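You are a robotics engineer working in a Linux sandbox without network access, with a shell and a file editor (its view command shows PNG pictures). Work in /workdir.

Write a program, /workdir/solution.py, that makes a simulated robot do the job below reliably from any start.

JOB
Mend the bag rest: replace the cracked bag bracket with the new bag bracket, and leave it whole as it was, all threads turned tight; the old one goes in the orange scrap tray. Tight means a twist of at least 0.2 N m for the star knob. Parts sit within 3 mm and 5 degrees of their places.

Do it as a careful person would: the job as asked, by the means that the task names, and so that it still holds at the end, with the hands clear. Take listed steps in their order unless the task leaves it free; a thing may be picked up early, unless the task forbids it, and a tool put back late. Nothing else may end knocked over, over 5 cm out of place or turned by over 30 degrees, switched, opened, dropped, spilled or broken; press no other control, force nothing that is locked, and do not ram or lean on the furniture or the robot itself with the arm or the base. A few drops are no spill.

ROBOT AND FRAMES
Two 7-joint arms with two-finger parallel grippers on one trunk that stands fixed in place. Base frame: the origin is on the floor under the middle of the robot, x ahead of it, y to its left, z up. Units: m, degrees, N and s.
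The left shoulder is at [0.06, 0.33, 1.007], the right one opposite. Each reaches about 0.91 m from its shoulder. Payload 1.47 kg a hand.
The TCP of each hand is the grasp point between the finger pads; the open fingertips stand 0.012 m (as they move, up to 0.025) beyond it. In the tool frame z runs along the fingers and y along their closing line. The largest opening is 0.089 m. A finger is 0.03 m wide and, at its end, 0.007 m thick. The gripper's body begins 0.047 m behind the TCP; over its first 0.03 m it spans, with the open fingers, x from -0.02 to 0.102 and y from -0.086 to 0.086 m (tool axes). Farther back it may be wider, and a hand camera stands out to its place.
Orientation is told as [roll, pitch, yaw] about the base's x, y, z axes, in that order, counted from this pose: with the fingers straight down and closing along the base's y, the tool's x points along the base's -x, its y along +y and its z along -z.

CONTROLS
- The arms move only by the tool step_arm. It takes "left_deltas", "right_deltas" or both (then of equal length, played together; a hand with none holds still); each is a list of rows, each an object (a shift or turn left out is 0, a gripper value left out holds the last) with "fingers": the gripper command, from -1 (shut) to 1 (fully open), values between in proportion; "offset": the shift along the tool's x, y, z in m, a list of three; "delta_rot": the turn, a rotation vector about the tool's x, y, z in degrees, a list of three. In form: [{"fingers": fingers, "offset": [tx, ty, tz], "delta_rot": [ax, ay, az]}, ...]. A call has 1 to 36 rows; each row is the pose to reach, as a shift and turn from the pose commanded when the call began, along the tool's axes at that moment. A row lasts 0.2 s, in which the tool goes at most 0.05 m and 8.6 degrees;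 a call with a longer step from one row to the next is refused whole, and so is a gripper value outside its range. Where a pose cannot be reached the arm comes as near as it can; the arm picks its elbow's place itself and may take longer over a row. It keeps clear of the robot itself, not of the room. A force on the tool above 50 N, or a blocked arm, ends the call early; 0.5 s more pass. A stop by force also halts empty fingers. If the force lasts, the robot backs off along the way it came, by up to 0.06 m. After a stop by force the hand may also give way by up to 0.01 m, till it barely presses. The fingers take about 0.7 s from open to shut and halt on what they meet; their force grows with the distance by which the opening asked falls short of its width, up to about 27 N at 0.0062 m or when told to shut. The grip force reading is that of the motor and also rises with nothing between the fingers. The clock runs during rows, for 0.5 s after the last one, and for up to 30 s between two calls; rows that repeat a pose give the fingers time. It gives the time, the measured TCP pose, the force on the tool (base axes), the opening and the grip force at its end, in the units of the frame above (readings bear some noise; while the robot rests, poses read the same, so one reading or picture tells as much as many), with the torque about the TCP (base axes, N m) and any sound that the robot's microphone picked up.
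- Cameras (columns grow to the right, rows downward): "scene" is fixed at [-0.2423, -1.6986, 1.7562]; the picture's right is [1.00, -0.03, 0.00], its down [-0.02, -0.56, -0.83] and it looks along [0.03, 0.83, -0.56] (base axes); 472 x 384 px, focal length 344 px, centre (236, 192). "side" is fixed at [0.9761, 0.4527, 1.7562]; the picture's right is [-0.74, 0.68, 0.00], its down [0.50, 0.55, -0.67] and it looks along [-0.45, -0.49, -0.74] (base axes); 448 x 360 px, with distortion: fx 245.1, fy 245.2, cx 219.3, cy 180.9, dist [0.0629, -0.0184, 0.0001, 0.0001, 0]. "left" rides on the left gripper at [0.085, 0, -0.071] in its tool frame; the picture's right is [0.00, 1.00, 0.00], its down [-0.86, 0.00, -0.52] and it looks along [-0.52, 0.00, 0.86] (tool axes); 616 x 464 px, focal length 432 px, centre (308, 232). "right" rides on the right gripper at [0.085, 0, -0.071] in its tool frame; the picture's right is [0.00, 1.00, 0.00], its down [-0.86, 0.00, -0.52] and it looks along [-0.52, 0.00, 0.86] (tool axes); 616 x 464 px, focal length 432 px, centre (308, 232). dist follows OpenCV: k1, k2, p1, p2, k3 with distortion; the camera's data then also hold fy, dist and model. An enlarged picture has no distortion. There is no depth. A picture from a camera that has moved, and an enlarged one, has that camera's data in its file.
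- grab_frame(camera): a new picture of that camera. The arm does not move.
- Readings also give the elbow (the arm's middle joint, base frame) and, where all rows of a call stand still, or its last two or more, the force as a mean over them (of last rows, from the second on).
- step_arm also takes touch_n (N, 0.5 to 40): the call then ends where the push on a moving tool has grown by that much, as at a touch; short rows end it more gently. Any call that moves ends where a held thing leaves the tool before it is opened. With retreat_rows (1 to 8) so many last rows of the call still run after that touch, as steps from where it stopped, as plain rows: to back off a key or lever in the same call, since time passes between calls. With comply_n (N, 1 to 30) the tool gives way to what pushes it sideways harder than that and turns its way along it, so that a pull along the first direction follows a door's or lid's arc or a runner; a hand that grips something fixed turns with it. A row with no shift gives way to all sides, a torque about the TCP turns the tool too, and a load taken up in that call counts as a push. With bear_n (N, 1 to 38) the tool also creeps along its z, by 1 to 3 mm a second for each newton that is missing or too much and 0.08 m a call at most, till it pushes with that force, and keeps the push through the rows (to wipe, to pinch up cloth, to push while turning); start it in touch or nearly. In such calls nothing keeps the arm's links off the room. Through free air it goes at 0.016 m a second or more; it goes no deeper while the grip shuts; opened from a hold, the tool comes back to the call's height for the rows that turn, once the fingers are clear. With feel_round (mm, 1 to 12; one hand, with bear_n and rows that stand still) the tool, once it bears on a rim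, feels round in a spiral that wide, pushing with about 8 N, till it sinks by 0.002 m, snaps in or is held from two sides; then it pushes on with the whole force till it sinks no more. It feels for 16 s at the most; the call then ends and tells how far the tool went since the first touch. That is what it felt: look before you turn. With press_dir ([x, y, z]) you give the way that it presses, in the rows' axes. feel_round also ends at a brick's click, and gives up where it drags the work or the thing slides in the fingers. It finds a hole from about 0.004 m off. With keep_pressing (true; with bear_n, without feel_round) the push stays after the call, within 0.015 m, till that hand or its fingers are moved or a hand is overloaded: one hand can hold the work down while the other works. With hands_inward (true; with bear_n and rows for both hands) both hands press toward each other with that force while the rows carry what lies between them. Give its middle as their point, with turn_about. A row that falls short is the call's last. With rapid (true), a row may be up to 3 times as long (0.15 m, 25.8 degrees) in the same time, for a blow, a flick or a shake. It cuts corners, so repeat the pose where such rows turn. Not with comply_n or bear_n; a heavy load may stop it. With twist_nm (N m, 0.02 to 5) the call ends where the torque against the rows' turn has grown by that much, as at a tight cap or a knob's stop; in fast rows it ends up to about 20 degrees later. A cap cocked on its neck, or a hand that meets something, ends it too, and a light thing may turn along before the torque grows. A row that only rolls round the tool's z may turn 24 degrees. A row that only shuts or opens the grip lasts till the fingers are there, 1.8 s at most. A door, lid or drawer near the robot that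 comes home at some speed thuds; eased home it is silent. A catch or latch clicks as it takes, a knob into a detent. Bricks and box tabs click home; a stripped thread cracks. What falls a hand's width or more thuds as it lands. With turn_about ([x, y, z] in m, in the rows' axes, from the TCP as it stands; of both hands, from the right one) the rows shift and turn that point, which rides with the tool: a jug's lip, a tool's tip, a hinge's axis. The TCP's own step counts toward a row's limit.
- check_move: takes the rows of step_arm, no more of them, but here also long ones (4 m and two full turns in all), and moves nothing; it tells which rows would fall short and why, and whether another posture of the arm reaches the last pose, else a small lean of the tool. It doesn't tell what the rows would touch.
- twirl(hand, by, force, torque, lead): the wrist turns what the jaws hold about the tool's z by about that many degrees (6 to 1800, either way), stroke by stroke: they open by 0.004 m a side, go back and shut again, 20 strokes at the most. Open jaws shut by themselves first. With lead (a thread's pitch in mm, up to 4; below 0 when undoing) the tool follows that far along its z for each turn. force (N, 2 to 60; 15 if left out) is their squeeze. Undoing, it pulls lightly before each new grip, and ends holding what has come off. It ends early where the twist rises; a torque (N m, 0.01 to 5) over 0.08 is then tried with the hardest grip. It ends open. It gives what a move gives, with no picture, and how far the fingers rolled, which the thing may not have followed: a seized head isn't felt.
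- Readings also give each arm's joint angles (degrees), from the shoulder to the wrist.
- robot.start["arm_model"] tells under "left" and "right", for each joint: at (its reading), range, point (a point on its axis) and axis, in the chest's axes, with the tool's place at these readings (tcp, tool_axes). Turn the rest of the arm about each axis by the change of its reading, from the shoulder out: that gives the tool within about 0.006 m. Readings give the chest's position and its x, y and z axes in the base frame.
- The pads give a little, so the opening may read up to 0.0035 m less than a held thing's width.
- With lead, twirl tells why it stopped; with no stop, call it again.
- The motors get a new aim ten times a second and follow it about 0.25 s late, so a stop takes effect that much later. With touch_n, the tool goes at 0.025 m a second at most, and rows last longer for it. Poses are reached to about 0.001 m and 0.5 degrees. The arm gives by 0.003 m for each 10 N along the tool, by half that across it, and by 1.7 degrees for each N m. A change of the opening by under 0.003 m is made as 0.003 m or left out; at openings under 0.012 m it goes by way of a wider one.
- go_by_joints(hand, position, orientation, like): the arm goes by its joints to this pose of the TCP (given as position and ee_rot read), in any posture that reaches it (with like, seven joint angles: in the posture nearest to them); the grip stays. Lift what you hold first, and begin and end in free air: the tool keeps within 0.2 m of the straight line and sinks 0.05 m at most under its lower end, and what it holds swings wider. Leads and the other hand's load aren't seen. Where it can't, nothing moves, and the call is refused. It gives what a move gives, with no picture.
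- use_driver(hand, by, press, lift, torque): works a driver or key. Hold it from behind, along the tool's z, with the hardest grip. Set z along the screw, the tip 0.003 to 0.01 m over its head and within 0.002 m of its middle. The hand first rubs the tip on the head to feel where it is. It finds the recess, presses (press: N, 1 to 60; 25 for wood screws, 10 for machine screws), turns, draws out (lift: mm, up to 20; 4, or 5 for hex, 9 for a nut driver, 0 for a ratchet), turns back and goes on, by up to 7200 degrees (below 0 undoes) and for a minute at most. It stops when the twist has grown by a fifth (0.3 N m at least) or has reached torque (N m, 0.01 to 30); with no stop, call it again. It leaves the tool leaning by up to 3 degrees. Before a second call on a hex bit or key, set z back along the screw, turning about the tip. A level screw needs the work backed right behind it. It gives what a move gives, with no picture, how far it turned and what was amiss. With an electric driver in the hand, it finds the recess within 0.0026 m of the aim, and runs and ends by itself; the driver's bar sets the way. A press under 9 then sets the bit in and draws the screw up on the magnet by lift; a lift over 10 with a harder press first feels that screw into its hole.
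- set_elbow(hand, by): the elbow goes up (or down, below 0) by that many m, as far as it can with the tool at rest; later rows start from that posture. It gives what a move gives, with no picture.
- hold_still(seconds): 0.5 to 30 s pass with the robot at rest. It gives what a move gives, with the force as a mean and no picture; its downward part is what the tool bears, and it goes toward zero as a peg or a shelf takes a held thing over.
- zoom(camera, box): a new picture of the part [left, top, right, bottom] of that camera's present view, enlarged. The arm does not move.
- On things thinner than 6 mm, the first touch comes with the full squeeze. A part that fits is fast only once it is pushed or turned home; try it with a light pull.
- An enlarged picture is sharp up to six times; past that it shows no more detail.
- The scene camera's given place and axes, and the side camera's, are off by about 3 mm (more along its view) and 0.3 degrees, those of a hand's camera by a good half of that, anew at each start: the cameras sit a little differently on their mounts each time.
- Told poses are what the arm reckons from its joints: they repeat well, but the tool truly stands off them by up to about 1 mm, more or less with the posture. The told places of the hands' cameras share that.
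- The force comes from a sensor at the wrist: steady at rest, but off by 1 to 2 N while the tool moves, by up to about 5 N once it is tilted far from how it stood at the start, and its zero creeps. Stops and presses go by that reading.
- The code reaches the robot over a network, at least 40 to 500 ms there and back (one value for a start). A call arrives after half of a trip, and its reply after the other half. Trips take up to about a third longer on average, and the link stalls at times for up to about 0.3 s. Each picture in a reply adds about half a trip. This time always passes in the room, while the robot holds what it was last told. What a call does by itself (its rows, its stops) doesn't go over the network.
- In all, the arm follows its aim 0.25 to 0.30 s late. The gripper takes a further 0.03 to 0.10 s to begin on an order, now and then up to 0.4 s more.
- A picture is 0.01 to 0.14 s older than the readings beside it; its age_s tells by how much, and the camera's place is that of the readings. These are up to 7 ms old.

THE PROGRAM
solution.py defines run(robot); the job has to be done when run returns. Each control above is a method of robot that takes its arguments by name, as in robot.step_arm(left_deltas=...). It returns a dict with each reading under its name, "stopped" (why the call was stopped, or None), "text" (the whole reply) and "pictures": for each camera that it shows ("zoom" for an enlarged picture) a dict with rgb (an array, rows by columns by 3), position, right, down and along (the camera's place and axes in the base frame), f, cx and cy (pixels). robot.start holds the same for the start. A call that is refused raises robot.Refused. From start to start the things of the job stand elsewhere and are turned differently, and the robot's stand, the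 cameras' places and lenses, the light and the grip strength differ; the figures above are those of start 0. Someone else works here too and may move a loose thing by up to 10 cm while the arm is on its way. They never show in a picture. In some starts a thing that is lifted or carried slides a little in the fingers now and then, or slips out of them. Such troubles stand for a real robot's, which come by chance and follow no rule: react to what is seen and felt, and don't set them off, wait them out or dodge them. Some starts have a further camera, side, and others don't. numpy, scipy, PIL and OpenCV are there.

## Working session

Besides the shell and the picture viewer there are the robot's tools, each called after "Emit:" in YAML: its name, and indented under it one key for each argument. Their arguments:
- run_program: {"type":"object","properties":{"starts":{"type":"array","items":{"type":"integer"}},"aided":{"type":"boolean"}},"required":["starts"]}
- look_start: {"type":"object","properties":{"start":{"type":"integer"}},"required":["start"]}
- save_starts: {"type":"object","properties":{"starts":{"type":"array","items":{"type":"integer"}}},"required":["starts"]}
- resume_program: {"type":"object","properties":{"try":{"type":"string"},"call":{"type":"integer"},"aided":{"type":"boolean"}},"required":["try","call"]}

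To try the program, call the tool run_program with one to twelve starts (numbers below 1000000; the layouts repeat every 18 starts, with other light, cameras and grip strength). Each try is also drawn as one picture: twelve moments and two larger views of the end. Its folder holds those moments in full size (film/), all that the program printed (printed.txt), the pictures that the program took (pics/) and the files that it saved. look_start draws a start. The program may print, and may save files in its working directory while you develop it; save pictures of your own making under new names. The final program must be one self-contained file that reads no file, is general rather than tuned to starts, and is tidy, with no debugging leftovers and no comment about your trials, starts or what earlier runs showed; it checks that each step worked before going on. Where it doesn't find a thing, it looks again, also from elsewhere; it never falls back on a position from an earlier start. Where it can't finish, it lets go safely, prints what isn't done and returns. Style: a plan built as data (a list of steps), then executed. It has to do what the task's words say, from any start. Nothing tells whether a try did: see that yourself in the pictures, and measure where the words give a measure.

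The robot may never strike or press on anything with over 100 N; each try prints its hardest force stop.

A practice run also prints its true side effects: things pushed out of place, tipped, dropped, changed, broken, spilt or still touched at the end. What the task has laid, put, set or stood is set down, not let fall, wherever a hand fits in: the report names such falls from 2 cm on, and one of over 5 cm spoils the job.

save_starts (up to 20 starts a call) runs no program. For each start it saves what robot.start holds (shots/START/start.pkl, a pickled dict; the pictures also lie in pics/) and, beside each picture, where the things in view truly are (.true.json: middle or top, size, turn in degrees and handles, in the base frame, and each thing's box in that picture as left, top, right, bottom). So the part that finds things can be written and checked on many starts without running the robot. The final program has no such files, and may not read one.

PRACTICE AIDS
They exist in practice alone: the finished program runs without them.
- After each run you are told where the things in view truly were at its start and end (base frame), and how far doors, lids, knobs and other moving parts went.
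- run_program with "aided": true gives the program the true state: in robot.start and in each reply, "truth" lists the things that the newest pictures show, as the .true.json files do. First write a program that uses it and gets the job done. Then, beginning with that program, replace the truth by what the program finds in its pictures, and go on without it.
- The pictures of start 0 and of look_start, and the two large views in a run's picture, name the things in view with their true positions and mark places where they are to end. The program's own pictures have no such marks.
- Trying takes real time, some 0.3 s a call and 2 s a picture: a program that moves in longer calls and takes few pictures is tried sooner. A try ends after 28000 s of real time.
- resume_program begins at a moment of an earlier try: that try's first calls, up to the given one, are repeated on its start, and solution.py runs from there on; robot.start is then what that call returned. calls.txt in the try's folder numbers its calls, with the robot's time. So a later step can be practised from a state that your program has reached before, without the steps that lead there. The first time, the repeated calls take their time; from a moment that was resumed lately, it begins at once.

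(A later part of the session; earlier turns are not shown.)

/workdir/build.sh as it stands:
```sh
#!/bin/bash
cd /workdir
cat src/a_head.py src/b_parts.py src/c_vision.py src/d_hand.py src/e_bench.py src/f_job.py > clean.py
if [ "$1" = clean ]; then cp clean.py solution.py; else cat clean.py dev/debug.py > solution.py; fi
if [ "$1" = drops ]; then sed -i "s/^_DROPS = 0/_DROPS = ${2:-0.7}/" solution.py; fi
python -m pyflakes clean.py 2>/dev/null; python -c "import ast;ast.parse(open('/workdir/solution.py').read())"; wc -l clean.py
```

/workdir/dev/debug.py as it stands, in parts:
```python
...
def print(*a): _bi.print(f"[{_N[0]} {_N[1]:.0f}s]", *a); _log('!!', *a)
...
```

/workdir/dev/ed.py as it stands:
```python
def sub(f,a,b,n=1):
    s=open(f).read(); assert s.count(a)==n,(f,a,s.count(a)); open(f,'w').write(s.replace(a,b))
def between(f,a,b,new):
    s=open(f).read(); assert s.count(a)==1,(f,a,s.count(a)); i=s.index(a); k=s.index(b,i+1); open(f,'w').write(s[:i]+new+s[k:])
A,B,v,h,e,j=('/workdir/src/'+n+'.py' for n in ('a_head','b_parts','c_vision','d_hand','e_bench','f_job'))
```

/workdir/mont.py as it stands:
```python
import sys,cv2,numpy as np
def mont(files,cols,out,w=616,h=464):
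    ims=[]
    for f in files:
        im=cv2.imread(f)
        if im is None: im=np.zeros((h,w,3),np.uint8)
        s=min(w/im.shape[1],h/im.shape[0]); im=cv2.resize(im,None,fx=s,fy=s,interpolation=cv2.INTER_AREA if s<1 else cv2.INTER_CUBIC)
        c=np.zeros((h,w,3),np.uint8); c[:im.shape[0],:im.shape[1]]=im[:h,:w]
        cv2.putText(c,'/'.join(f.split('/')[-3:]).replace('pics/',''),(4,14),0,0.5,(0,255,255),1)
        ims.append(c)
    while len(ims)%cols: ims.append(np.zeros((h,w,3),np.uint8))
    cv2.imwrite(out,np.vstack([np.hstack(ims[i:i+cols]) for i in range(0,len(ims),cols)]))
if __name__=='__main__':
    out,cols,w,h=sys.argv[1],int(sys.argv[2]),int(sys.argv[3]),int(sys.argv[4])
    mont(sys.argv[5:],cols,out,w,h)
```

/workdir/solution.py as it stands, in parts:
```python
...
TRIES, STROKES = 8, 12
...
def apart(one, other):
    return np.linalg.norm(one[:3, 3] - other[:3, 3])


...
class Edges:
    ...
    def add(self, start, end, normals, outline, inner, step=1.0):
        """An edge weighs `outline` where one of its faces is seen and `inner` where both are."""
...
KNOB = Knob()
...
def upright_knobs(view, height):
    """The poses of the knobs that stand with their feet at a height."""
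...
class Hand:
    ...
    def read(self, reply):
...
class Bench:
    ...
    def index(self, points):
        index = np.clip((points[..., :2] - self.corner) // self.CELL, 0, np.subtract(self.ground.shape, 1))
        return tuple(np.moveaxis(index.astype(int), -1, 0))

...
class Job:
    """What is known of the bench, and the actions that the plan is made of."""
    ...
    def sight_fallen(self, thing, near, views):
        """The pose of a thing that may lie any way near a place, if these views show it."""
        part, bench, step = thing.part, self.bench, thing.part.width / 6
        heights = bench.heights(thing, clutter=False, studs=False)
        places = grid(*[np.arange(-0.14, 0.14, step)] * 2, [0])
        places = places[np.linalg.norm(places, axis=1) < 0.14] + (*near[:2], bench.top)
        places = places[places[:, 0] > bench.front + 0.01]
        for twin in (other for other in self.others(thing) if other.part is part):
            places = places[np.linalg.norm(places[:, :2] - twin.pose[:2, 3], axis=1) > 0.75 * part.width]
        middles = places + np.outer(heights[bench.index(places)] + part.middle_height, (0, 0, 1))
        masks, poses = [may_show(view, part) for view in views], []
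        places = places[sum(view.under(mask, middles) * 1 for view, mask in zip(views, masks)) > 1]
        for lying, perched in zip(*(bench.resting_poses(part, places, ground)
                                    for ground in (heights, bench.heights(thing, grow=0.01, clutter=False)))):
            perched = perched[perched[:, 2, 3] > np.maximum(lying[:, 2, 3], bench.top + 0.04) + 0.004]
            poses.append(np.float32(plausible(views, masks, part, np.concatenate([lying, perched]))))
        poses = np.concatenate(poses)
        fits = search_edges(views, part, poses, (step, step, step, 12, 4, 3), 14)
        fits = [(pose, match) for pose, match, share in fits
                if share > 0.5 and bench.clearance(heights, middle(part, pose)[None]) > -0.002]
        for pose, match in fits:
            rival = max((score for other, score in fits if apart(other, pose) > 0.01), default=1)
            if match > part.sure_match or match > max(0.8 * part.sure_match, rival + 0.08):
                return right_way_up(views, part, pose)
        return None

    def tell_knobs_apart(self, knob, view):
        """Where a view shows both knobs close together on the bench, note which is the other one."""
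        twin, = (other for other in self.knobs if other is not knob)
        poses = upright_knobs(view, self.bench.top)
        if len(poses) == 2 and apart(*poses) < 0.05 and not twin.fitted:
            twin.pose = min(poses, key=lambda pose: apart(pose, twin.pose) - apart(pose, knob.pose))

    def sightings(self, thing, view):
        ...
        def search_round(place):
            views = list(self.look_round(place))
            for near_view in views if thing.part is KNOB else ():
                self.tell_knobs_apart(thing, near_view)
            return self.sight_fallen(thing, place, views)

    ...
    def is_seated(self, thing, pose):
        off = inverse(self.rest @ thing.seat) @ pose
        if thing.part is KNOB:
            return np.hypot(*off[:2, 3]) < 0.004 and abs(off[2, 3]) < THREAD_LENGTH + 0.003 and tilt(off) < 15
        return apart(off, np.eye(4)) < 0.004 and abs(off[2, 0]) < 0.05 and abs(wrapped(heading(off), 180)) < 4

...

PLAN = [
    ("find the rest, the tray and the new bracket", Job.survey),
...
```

```bash
cd /workdir && python - <<'EOF'
exec(open('dev/ed.py').read())
sub(j, '''    def tell_knobs_apart(self, knob, view):
        """Where a view shows both knobs close together on the bench, note which is the other one."""
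        twin, = (other for other in self.knobs if other is not knob)
        poses = upright_knobs(view, self.bench.top)
        if len(poses) == 2 and apart(*poses) < 0.05 and not twin.fitted:
            twin.pose = min(poses, key=lambda pose: apart(pose, twin.pose) - apart(pose, knob.pose))
''', '''    def tell_knobs_apart(self, knob, views):
        """Where a view shows both knobs close together on the bench, note which is the other one."""
        twin = next(other for other in self.knobs if other is not knob)
        for view in views:
            poses = upright_knobs(view, self.bench.top)
            if len(poses) == 2 and apart(*poses) < 0.05 and not twin.fitted:
                twin.pose = min(poses, key=lambda pose: apart(pose, twin.pose) - apart(pose, knob.pose))
''')
sub(j, '''            for near_view in views if thing.part is KNOB else ():
                self.tell_knobs_apart(thing, near_view)
''', '''            if thing.part is KNOB:
                self.tell_knobs_apart(thing, views)
''')
sub(j, '''        """The pose of a thing that may lie any way near a place, if these views show it."""''',
       '''        """The pose of a thing lying any way near a place, if one fits these views well or far best."""''')
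s=open(j).read()
s=s[:s.index('PLAN = [')]+'''# ---------------------------------------------------------------- the plan

PLAN = [
    ("find the rest, the tray and the new bracket", Job.survey),
    ("measure the rest", Job.measure_rest),
    ("unscrew the first knob", Job.take_off, "first knob"),
    ("unscrew the second knob", Job.take_off, "second knob"),
    ("lift off the clamp plate", Job.take_off, "clamp plate"),
    ("lay the cracked bracket in the scrap tray", Job.scrap, "cracked bracket"),
    ("fit the new bracket", Job.fit, "new bracket"),
    ("put the clamp plate back", Job.fit, "clamp plate"),
    ("screw the first knob tight", Job.screw_on, "first knob"),
    ("screw the second knob tight", Job.screw_on, "second knob"),
    ("draw the hands clear", Job.clear_hands),
]


def attempt(what, *actions):
    """Try one action after another till one runs through. Returns whether one did."""
    for action in actions:
        try:
            action()
            return True
        except Exception as trouble:    # whatever it is, the hands still have to let go safely
            print(f"Trouble ({what}): {trouble}")
    return False


def carry_out(job, what, action, *arguments):
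    """Do a step of the plan; after a mishap, let go and begin it again. Returns whether it is done."""
    for _ in range(TRIES):
        if attempt(what, functools.partial(action, job, *arguments)):
            return True
        attempt("let go safely", *[job.recover] * 3, job.clear_hands)
    return False


def run(robot):
    job = Job(robot)
    for number, step in enumerate(PLAN):
        if not carry_out(job, *step):
            attempt("draw the hands clear", *[job.clear_hands] * TRIES)
            print("Not done:", "; ".join(what for what, *_ in PLAN[number:]))
            return
    print("Done: the new bracket is fitted, both knobs are tight and the cracked bracket is in the tray.")
'''
open(j,'w').write(s)
EOF
./build.sh clean; awk 'length>120 {print FILENAME": "FNR": "length}' solution.py; grep -n "truth\|open(\|pickle\|debug\|sleep" solution.py; grep -n "#" solution.py | cut -c1-130; python -c "
import importlib.util as u
s=u.spec_from_file_location('s','/workdir/solution.py'); m=u.module_from_spec(s); s.loader.exec_module(m); print(len(m.PLAN),'steps')"; python -m pyflakes solution.py; mkdir -p dev/src_036 && cp src/*.py dev/src_036/ && cp solution.py dev/clean_036.py; md5sum solution.py
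```

```text
1588 clean.py
18:# The bag rest. Heights are above the bench.
26:# The robot.
29:ROLL_RANGE = (27.0, 337.0)      # the tool's yaw, counted from the arm's own bearing
30:ELBOW_UP = (20, -10, -10, 115, 0, 78)   # the first six joints, with the hand drawn in
33:FINGER_ROOM = 0.010             # left on each side of a part as the fingers come down round it
34:SIDE_GIVE = 0.00015             # m for each N across the tool
35:MAX_LEAN = 55                   # of the tool, to stand a toppled part up again
38:# Places for the hands, with y counted toward each hand's own side.
48:# ---------------------------------------------------------------- frames
120:# ---------------------------------------------------------------- shapes
290:# ---------------------------------------------------------------- seeing
572:# ---------------------------------------------------------------- one arm
583:        self.rest = None                    # the rest's frame, as this arm has measured it
584:        self.load, self.held = None, None   # the thing in the fingers and its pose in the tool frame
586:        self.aim = self.pose                # the pose last commanded, from which rows count
603:    # Reach
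638:    # Moves
732:# ---------------------------------------------------------------- the bench
738:    seat: np.ndarray = None     # its place in the rest's frame
739:    pose: np.ndarray = None     # where it was last known to be
740:    fitted: bool = False        # it is on the studs
741:    askew: bool = False         # it lies neither on the studs nor upright on the bench
742:    balks: tuple = ()           # the tool's poses that the fingers could not reach round it
744:    undone: float = 0.0         # how far a knob on its stud stands above its seat
745:    lost: bool = False          # it has to be looked for
847:# ---------------------------------------------------------------- the job
868:    # Going about
901:    # Finding things
1072:    # Measuring the rest
1148:    # Choosing grips
1206:    # Taking and leaving
1370:    # Threads
1451:    # The plan's steps
1544:# ---------------------------------------------------------------- the plan
1567:        except Exception as trouble:    # whatever it is, the hands still have to let go safely
11 steps
2a9355b6fcf313a44cb6a8c73b336ca0  solution.py
python3.13: No module named pyflakes
```

```bash
cd /workdir && python - <<'EOF'
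import ast,re,builtins
src=open('solution.py').read(); t=ast.parse(src)
names=set()
for n in ast.walk(t):
    if isinstance(n,(ast.FunctionDef,ast.ClassDef)): names.add(n.name)
    if isinstance(n,(ast.Import,ast.ImportFrom)): names|={a.asname or a.name for a in n.names}
    if isinstance(n,ast.Attribute) and isinstance(n.ctx,ast.Store): names.add(n.attr)
    if isinstance(n,ast.Name) and isinstance(n.ctx,ast.Store): names.add(n.id)
    if isinstance(n,ast.arg): names.add(n.arg)
print('used once:',[n for n in names if len(re.findall(r'\b'+n+r'\b',src))<2])
print('undefined:',{n.id for n in ast.walk(t) if isinstance(n,ast.Name) and isinstance(n.ctx,ast.Load)}-names-set(dir(builtins)))
EOF
```

```text
used once: []
undefined: {'trouble'}
```

Emit:
run_program:
  starts: [300,301,302,303,304,305,306,307,308]
  aided: false

```text
start 300: the program ran to its end; ended at 651 s after 293 calls; force stops 0; side effects: none; picture: runs/036_start300/film.png
truly, at the start (base frame, m): new bag bracket middle [0.575, -0.097, 0.765], turned -74.0 degrees; clamp plate middle [0.68, -0.025, 0.802], turned -90.0 degrees; star knob middle [0.68, 0.009, 0.815], turned -90.0 degrees; star knob middle [0.68, -0.059, 0.815], turned -90.0 degrees; cracked bag bracket middle [0.68, -0.025, 0.807], turned -90.0 degrees; scrap top [0.669, 0.162, 0.744], turned -8.0 degrees; green plug middle [0.547, -0.404, 0.746], turned 0.0 degrees; yellow plug middle [0.597, -0.41, 0.746], turned 180.0 degrees; red plug middle [0.635, -0.389, 0.746], turned 0.0 degrees; orange scrap tray middle [0.669, 0.162, 0.755], turned -8.0 degrees
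truly, at the end (base frame, m): new bag bracket middle [0.681, -0.024, 0.807], turned -90.0 degrees; clamp plate middle [0.68, -0.025, 0.802], turned -90.0 degrees; star knob middle [0.68, 0.009, 0.815], turned -100.0 degrees; star knob middle [0.68, -0.059, 0.815], turned -93.0 degrees; cracked bag bracket middle [0.67, 0.162, 0.769], turned -8.0 degrees; scrap top [0.669, 0.162, 0.744], turned -8.0 degrees; green plug middle [0.547, -0.404, 0.746], turned 0.0 degrees; reducing bush middle [0.57, 0.425, 0.749], turned -90.0 degrees; green grinding wheel middle [0.65, 0.335, 0.78], turned -90.0 degrees; yellow plug middle [0.597, -0.41, 0.746], turned 180.0 degrees; round wooden prop middle [0.65, 0.335, 0.755], turned -90.0 degrees; red plug middle [0.635, -0.389, 0.746], turned 0.0 degrees; brass hand nut middle [0.645, 0.438, 0.748], turned -90.0 degrees; blotter rest middle [0.585, 0.555, 0.751], turned -90.0 degrees; blue plug middle [0.679, -0.384, 0.746], turned 0.0 degrees; orange scrap tray middle [0.669, 0.162, 0.755], turned -8.0 degrees
Trouble (put the clamp plate back): the fingers shut to 0.000 m, not on the clamp plate
Done: the new bracket is fitted, both knobs are tight and the cracked bracket is in the tray.

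start 301: the program ran to its end; ended at 594 s after 262 calls; force stops 0; side effects: none; picture: runs/036_start301/film.png
truly, at the start (base frame, m): new bag bracket middle [0.655, -0.249, 0.765], turned -170.0 degrees; clamp plate middle [0.68, -0.075, 0.802], turned -90.0 degrees; star knob middle [0.68, -0.041, 0.815], turned -90.0 degrees; star knob middle [0.68, -0.109, 0.815], turned -90.0 degrees; cracked bag bracket middle [0.68, -0.075, 0.807], turned -90.0 degrees; scrap top [0.66, 0.146, 0.744], turned 4.0 degrees; green grinding wheel middle [0.65, 0.285, 0.78], turned -90.0 degrees
truly, at the end (base frame, m): new bag bracket middle [0.679, -0.076, 0.807], turned -90.0 degrees; clamp plate middle [0.681, -0.075, 0.802], turned -90.0 degrees; star knob middle [0.68, -0.041, 0.815], turned -129.0 degrees; star knob middle [0.68, -0.109, 0.815], turned -94.0 degrees; cracked bag bracket middle [0.656, 0.146, 0.769], turned -176.0 degrees; scrap top [0.66, 0.146, 0.744], turned 4.0 degrees; reducing bush middle [0.57, 0.375, 0.749], turned -90.0 degrees; green plug middle [0.547, -0.454, 0.746], turned 0.0 degrees; paper blotter middle [0.585, 0.46, 0.758], turned -90.0 degrees; green grinding wheel middle [0.65, 0.285, 0.78], turned -90.0 degrees; yellow plug middle [0.596, -0.46, 0.746], turned 180.0 degrees; brass hand nut middle [0.645, 0.388, 0.748], turned -90.0 degrees; blotter rest middle [0.585, 0.505, 0.751], turned -90.0 degrees; red plug middle [0.635, -0.439, 0.746], turned 0.0 degrees; paper blotter middle [0.585, 0.55, 0.758], turned -90.0 degrees; blue plug middle [0.679, -0.434, 0.746], turned 0.0 degrees
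Done: the new bracket is fitted, both knobs are tight and the cracked bracket is in the tray.

start 302: the program ran to its end; ended at 570 s after 233 calls; force stops 0; side effects: none; picture: runs/036_start302/film.png
truly, at the start (base frame, m): new bag bracket middle [0.602, -0.263, 0.765], turned -82.0 degrees; clamp plate middle [0.68, -0.125, 0.802], turned -90.0 degrees; star knob middle [0.68, -0.091, 0.815], turned -90.0 degrees; star knob middle [0.68, -0.159, 0.815], turned -90.0 degrees; cracked bag bracket middle [0.68, -0.125, 0.807], turned -90.0 degrees; scrap top [0.742, 0.063, 0.744], turned -7.0 degrees; green plug middle [0.547, -0.504, 0.746], turned 0.0 degrees; yellow plug middle [0.596, -0.51, 0.746], turned 180.0 degrees; red plug middle [0.635, -0.489, 0.746], turned 0.0 degrees; blue plug middle [0.679, -0.484, 0.746], turned 0.0 degrees; green grinding wheel middle [0.65, 0.235, 0.78], turned -90.0 degrees
truly, at the end (base frame, m): new bag bracket middle [0.681, -0.125, 0.807], turned -90.0 degrees; clamp plate middle [0.68, -0.124, 0.802], turned -90.0 degrees; star knob middle [0.68, -0.091, 0.815], turned -94.0 degrees; star knob middle [0.68, -0.159, 0.815], turned -140.0 degrees; cracked bag bracket middle [0.739, 0.063, 0.769], turned 173.0 degrees; scrap top [0.742, 0.063, 0.744], turned -7.0 degrees; reducing bush middle [0.57, 0.325, 0.749], turned -90.0 degrees; paper blotter middle [0.585, 0.41, 0.758], turned -90.0 degrees; blotter rest middle [0.585, 0.455, 0.751], turned -90.0 degrees; green plug middle [0.547, -0.504, 0.746], turned 0.0 degrees; green grinding wheel middle [0.65, 0.235, 0.78], turned -90.0 degrees; brass hand nut middle [0.645, 0.338, 0.748], turned -90.0 degrees; yellow plug middle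 [0.596, -0.51, 0.746], turned 180.0 degrees; round wooden prop middle [0.65, 0.235, 0.755], turned -90.0 degrees; red plug middle [0.635, -0.489, 0.746], turned 0.0 degrees; blue plug middle [0.679, -0.484, 0.746], turned 0.0 degrees
Done: the new bracket is fitted, both knobs are tight and the cracked bracket is in the tray.

start 303: the program ran to its end; ended at 636 s after 259 calls; force stops 0; side effects: none; picture: runs/036_start303/film.png
truly, at the start (base frame, m): new bag bracket middle [0.794, -0.039, 0.765], turned -101.0 degrees; clamp plate middle [0.68, 0.025, 0.802], turned -90.0 degrees; star knob middle [0.68, 0.059, 0.815], turned -90.0 degrees; star knob middle [0.68, -0.009, 0.815], turned -90.0 degrees; cracked bag bracket middle [0.68, 0.025, 0.807], turned -90.0 degrees; scrap top [0.68, 0.228, 0.744], turned -6.0 degrees; green grinding wheel middle [0.65, 0.385, 0.78], turned -90.0 degrees; orange scrap tray middle [0.68, 0.228, 0.755], turned -6.0 degrees; round wooden prop middle [0.65, 0.385, 0.755], turned -90.0 degrees; reducing bush middle [0.57, 0.475, 0.749], turned -90.0 degrees; green plug middle [0.547, -0.354, 0.746], turned 0.0 degrees
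truly, at the end (base frame, m): new bag bracket middle [0.68, 0.024, 0.807], turned -90.0 degrees; clamp plate middle [0.68, 0.025, 0.802], turned -90.0 degrees; star knob middle [0.68, 0.059, 0.815], turned -127.0 degrees; star knob middle [0.68, -0.009, 0.815], turned -110.0 degrees; cracked bag bracket middle [0.681, 0.228, 0.769], turned -5.0 degrees; scrap top [0.68, 0.228, 0.744], turned -6.0 degrees; green plug middle [0.547, -0.354, 0.746], turned 0.0 degrees; yellow plug middle [0.597, -0.36, 0.746], turned 180.0 degrees; green grinding wheel middle [0.65, 0.385, 0.78], turned -90.0 degrees; reducing bush middle [0.57, 0.475, 0.749], turned -90.0 degrees; red plug middle [0.635, -0.339, 0.746], turned 0.0 degrees; round wooden prop middle [0.65, 0.385, 0.755], turned -90.0 degrees; paper blotter middle [0.585, 0.56, 0.758], turned -90.0 degrees; brass hand nut middle [0.645, 0.488, 0.748], turned -90.0 degrees; blue plug middle [0.679, -0.334, 0.746], turned 0.0 degrees; orange scrap tray middle [0.68, 0.228, 0.755], turned -6.0 degrees
Done: the new bracket is fitted, both knobs are tight and the cracked bracket is in the tray.

start 304: the program ran to its end; ended at 706 s after 273 calls; force stops 0; side effects: none; picture: runs/036_start304/film.png
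truly, at the start (base frame, m): new bag bracket middle [0.575, -0.249, 0.765], turned 92.0 degrees; clamp plate middle [0.68, -0.075, 0.802], turned -90.0 degrees; star knob middle [0.68, -0.041, 0.815], turned -90.0 degrees; star knob middle [0.68, -0.109, 0.815], turned -90.0 degrees; cracked bag bracket middle [0.68, -0.075, 0.807], turned -90.0 degrees; scrap top [0.676, 0.109, 0.744], turned -5.0 degrees; green grinding wheel middle [0.65, 0.285, 0.78], turned -90.0 degrees; orange scrap tray middle [0.676, 0.109, 0.755], turned -5.0 degrees; round wooden prop middle [0.65, 0.285, 0.755], turned -90.0 degrees; reducing bush middle [0.57, 0.375, 0.749], turned -90.0 degrees; green plug middle [0.547, -0.454, 0.746], turned 0.0 degrees; brass hand nut middle [0.645, 0.388, 0.748], turned -90.0 degrees; paper blotter middle [0.585, 0.46, 0.758], turned -90.0 degrees; yellow plug middle [0.596, -0.46, 0.746], turned 180.0 degrees; red plug middle [0.635, -0.439, 0.746], turned 0.0 degrees
truly, at the end (base frame, m): new bag bracket middle [0.681, -0.075, 0.807], turned 90.0 degrees; clamp plate middle [0.68, -0.075, 0.802], turned -90.0 degrees; star knob middle [0.68, -0.041, 0.815], turned -152.0 degrees; star knob middle [0.68, -0.109, 0.815], turned -92.0 degrees; cracked bag bracket middle [0.675, 0.109, 0.769], turned 175.0 degrees; scrap top [0.676, 0.109, 0.744], turned -5.0 degrees; reducing bush middle [0.57, 0.375, 0.749], turned -90.0 degrees; green plug middle [0.547, -0.454, 0.746], turned 0.0 degrees; paper blotter middle [0.585, 0.46, 0.758], turned -90.0 degrees; green grinding wheel middle [0.65, 0.285, 0.78], turned -90.0 degrees; brass hand nut middle [0.645, 0.388, 0.748], turned -90.0 degrees; blotter rest middle [0.585, 0.505, 0.751],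 turned -90.0 degrees; round wooden prop middle [0.65, 0.285, 0.755], turned -90.0 degrees; red plug middle [0.635, -0.439, 0.746], turned 0.0 degrees; paper blotter middle [0.585, 0.55, 0.758], turned -90.0 degrees; blue plug middle [0.679, -0.434, 0.746], turned 0.0 degrees
Trouble (screw the second knob tight): the fingers shut to 0.000 m, not on the second knob
Done: the new bracket is fitted, both knobs are tight and the cracked bracket is in the tray.

start 305: the program ran to its end; ended at 635 s after 270 calls; force stops 0; side effects: none; picture: runs/036_start305/film.png
truly, at the start (base frame, m): new bag bracket middle [0.795, -0.087, 0.765], turned 92.0 degrees; clamp plate middle [0.68, -0.025, 0.802], turned -90.0 degrees; star knob middle [0.68, 0.009, 0.815], turned -90.0 degrees; star knob middle [0.68, -0.059, 0.815], turned -90.0 degrees; cracked bag bracket middle [0.68, -0.025, 0.807], turned -90.0 degrees; scrap top [0.684, 0.187, 0.744], turned 4.0 degrees
truly, at the end (base frame, m): new bag bracket middle [0.679, -0.025, 0.807], turned 90.0 degrees; clamp plate middle [0.68, -0.025, 0.802], turned -90.0 degrees; cracked bag bracket middle [0.685, 0.187, 0.769], turned 4.0 degrees; scrap top [0.684, 0.187, 0.744], turned 4.0 degrees; green plug middle [0.547, -0.404, 0.746], turned 0.0 degrees; green grinding wheel middle [0.65, 0.335, 0.78], turned -90.0 degrees; yellow plug middle [0.597, -0.41, 0.746], turned 180.0 degrees; round wooden prop middle [0.65, 0.335, 0.755], turned -90.0 degrees; red plug middle [0.635, -0.389, 0.746], turned 0.0 degrees; blue plug middle [0.679, -0.384, 0.746], turned 0.0 degrees; blotter rest middle [0.585, 0.555, 0.751], turned -90.0 degrees; orange scrap tray middle [0.684, 0.187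, 0.755], turned 4.0 degrees
Done: the new bracket is fitted, both knobs are tight and the cracked bracket is in the tray.

start 306: the program ran to its end; ended at 703 s after 289 calls; force stops 0; side effects: none; picture: runs/036_start306/film.png
truly, at the start (base frame, m): new bag bracket middle [0.675, -0.178, 0.765], turned 13.0 degrees; clamp plate middle [0.68, 0.025, 0.802], turned -90.0 degrees; star knob middle [0.68, 0.059, 0.815], turned -90.0 degrees; star knob middle [0.68, -0.009, 0.815], turned -90.0 degrees; cracked bag bracket middle [0.68, 0.025, 0.807], turned -90.0 degrees; scrap top [0.676, 0.224, 0.744], turned 3.0 degrees; orange scrap tray middle [0.676, 0.224, 0.755], turned 3.0 degrees; green grinding wheel middle [0.65, 0.385, 0.78], turned -90.0 degrees; round wooden prop middle [0.65, 0.385, 0.755], turned -90.0 degrees; reducing bush middle [0.57, 0.475, 0.749], turned -90.0 degrees; green plug middle [0.547, -0.354, 0.746], turned 0.0 degrees
truly, at the end (base frame, m): new bag bracket middle [0.68, 0.024, 0.807], turned 90.0 degrees; clamp plate middle [0.679, 0.026, 0.802], turned -90.0 degrees; star knob middle [0.68, 0.059, 0.815], turned -176.0 degrees; star knob middle [0.68, -0.009, 0.815], turned -108.0 degrees; cracked bag bracket middle [0.68, 0.225, 0.769], turned 3.0 degrees; scrap top [0.676, 0.224, 0.744], turned 3.0 degrees; green plug middle [0.547, -0.354, 0.746], turned 0.0 degrees; yellow plug middle [0.597, -0.36, 0.746], turned -180.0 degrees; green grinding wheel middle [0.65, 0.385, 0.78], turned -90.0 degrees; reducing bush middle [0.57, 0.475, 0.749], turned -90.0 degrees; red plug middle [0.635, -0.338, 0.746], turned 0.0 degrees; paper blotter middle [0.585, 0.56, 0.758], turned -90.0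 degrees; blue plug middle [0.679, -0.333, 0.746], turned 0.0 degrees; brass hand nut middle [0.645, 0.488, 0.748], turned -90.0 degrees; orange scrap tray middle [0.676, 0.224, 0.755], turned 3.0 degrees; blotter rest middle [0.585, 0.605, 0.751], turned -90.0 degrees
Trouble (put the clamp plate back): the fingers shut to 0.000 m, not on the clamp plate
Done: the new bracket is fitted, both knobs are tight and the cracked bracket is in the tray.

start 307: the program ran to its end; ended at 529 s after 231 calls; force stops 0; side effects: none; picture: runs/036_start307/film.png
truly, at the start (base frame, m): new bag bracket middle [0.705, -0.345, 0.765], turned 168.0 degrees; clamp plate middle [0.73, -0.125, 0.802], turned -90.0 degrees; star knob middle [0.73, -0.091, 0.815], turned -90.0 degrees; star knob middle [0.73, -0.159, 0.815], turned -90.0 degrees; cracked bag bracket middle [0.73, -0.125, 0.807], turned -90.0 degrees; scrap top [0.71, 0.066, 0.744], turned -8.0 degrees
truly, at the end (base frame, m): new bag bracket middle [0.729, -0.125, 0.807], turned -90.0 degrees; clamp plate middle [0.73, -0.126, 0.802], turned -90.0 degrees; star knob middle [0.73, -0.091, 0.815], turned -125.0 degrees; star knob middle [0.73, -0.159, 0.815], turned -118.0 degrees; cracked bag bracket middle [0.712, 0.066, 0.769], turned 172.0 degrees; scrap top [0.71, 0.066, 0.744], turned -8.0 degrees; reducing bush middle [0.62, 0.325, 0.749], turned -90.0 degrees; paper blotter middle [0.635, 0.41, 0.758], turned -90.0 degrees; green plug middle [0.597, -0.504, 0.746], turned 0.0 degrees; blotter rest middle [0.635, 0.455, 0.751], turned -90.0 degrees; paper blotter middle [0.635, 0.5, 0.758], turned -90.0 degrees; green grinding wheel middle [0.7, 0.235, 0.78],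 turned -90.0 degrees; brass hand nut middle [0.695, 0.338, 0.748], turned -90.0 degrees; round wooden prop middle [0.7, 0.235, 0.755], turned -90.0 degrees
Done: the new bracket is fitted, both knobs are tight and the cracked bracket is in the tray.

start 308: the program ran to its end; ended at 574 s after 256 calls; force stops 0; side effects: none; picture: runs/036_start308/film.png
truly, at the start (base frame, m): new bag bracket middle [0.692, -0.284, 0.765], turned -178.0 degrees; clamp plate middle [0.68, -0.075, 0.802], turned -90.0 degrees; star knob middle [0.68, -0.041, 0.815], turned -90.0 degrees; star knob middle [0.68, -0.109, 0.815], turned -90.0 degrees; cracked bag bracket middle [0.68, -0.075, 0.807], turned -90.0 degrees; scrap top [0.689, 0.14, 0.744], turned 9.0 degrees; orange scrap tray middle [0.689, 0.14, 0.755], turned 9.0 degrees; green grinding wheel middle [0.65, 0.285, 0.78], turned -90.0 degrees; round wooden prop middle [0.65, 0.285, 0.755], turned -90.0 degrees; reducing bush middle [0.57, 0.375, 0.749], turned -90.0 degrees
truly, at the end (base frame, m): new bag bracket middle [0.68, -0.075, 0.807], turned -90.0 degrees; clamp plate middle [0.681, -0.076, 0.802], turned -90.0 degrees; star knob middle [0.68, -0.041, 0.815], turned 175.0 degrees; star knob middle [0.68, -0.109, 0.815], turned -93.0 degrees; cracked bag bracket middle [0.689, 0.14, 0.769], turned 9.0 degrees; scrap top [0.689, 0.14, 0.744], turned 9.0 degrees; reducing bush middle [0.57, 0.375, 0.749], turned -90.0 degrees; green plug middle [0.547, -0.454, 0.746], turned 0.0 degrees; paper blotter middle [0.585, 0.46, 0.758], turned -90.0 degrees; green grinding wheel middle [0.65, 0.285, 0.78], turned -90.0 degrees; brass hand nut middle [0.645, 0.388, 0.748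], turned -90.0 degrees; blotter rest middle [0.585, 0.505, 0.751], turned -90.0 degrees; round wooden prop middle [0.65, 0.285, 0.755], turned -90.0 degrees; red plug middle [0.635, -0.438, 0.746], turned 0.0 degrees; blue plug middle [0.679, -0.433, 0.746], turned 0.0 degrees
Done: the new bracket is fitted, both knobs are tight and the cracked bracket is in the tray.
```

```bash
cd /workdir && ls runs/036_start305/film; for s in 300 304 305 306; do echo $s: $(ls runs/036_start$s/pics/*.png | xargs -n1 basename | sed 's/.png//' | tail -22 | tr '\n' ' '); done
```

```text
00_0s.png
01_26s.png
02_55s.png
03_93s.png
04_125s.png
05_161s.png
06_209s.png
07_259s.png
08_321s.png
09_422s.png
10_521s.png
11_635s.png
300: 080_right 114_right 127_right 133_right 148_left 149_left 156_left 160_right 172_right 181_right 185_right 197_right 199_right 201_right 203_right 207_right 213_right 222_right 224_right 230_right 283_right 294_right
304: 086_right 123_right 132_right 138_right 150_right 151_right 157_right 160_right 168_right 177_right 179_right 186_right 195_right 197_right 209_right 252_right 265_right 267_right 269_right 271_right 273_right 281_right
305: 038_left 041_left 082_right 114_right 124_right 131_right 148_left 149_left 156_left 160_right 167_right 174_right 176_right 184_right 191_right 193_right 200_right 206_right 209_right 215_right 259_right 267_right
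306: 116_left 127_left 134_left 145_left 146_left 153_left 158_right 165_right 172_right 176_left 193_right 195_right 197_right 199_right 203_right 209_right 216_right 221_right 226_left 238_left 281_left 287_left
```

View /workdir/runs/036_start305/film.png

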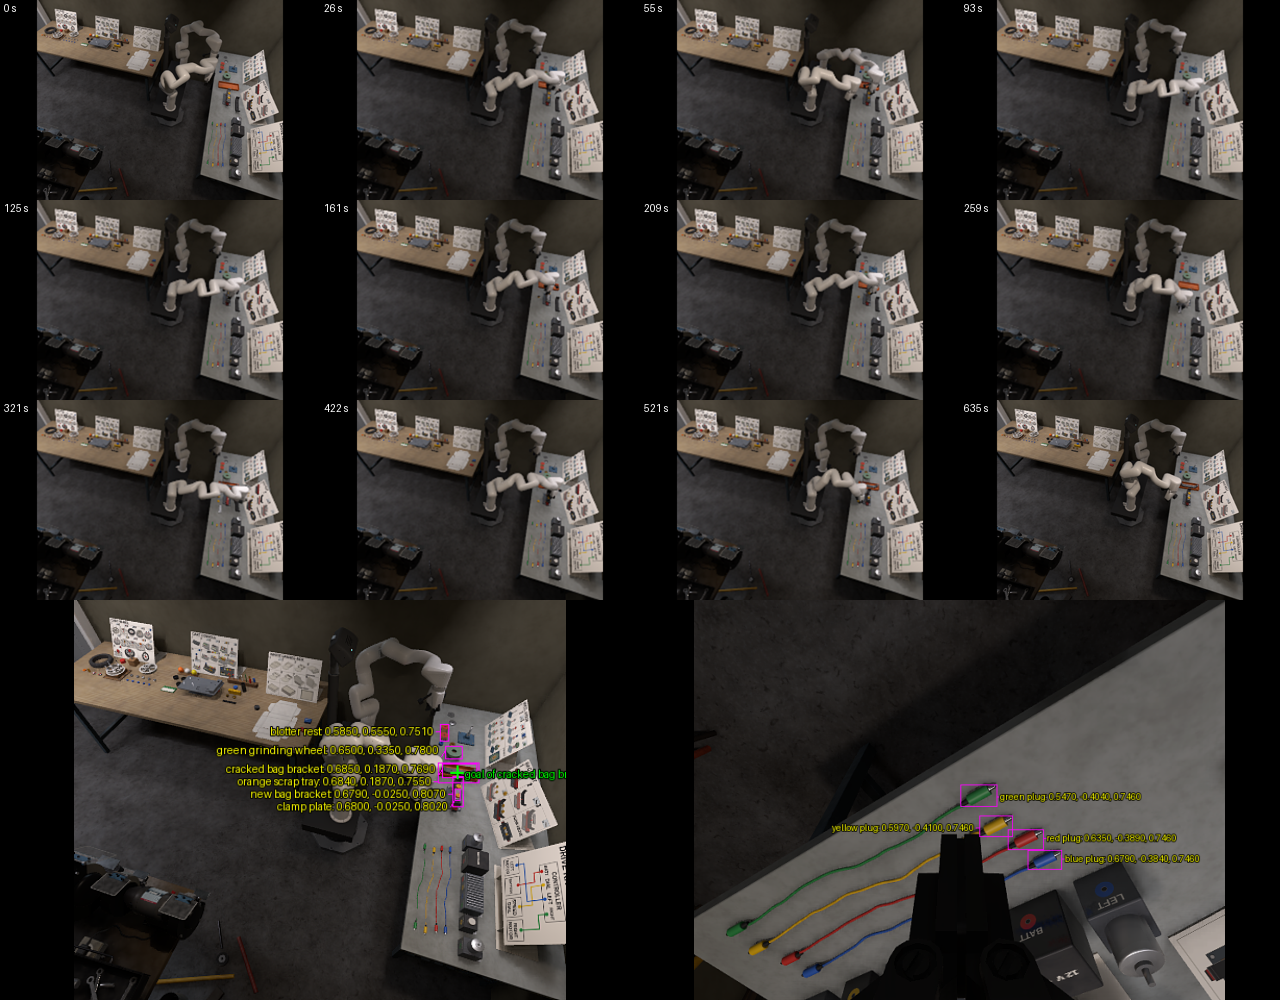

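```bash
cd /workdir && python - <<'EOF'
import cv2
im=cv2.imread('runs/036_start305/film/11_635s.png'); print(im.shape)
h,w=im.shape[:2]; cx,cy=int((457-74)/492*w),int((790-600)/400*h); r=int(0.07*w)
cv2.imwrite('dev/end305.png',cv2.resize(im[cy-r:cy+r,cx-r:cx+r],None,fx=6,fy=6,interpolation=cv2.INTER_CUBIC))
EOF
R=runs/036_start; python mont.py dev/m.png 4 462 348 dev/end305.png ${R}305/pics/267_right.png ${R}300/pics/185_right.png ${R}300/pics/197_right.png ${R}304/pics/252_right.png ${R}304/pics/265_right.png ${R}304/pics/267_right.png ${R}304/pics/273_right.png ${R}306/pics/176_left.png ${R}306/pics/193_right.png ${R}306/pics/195_right.png ${R}306/pics/203_right.png
```

```text
(400, 640, 3)
```

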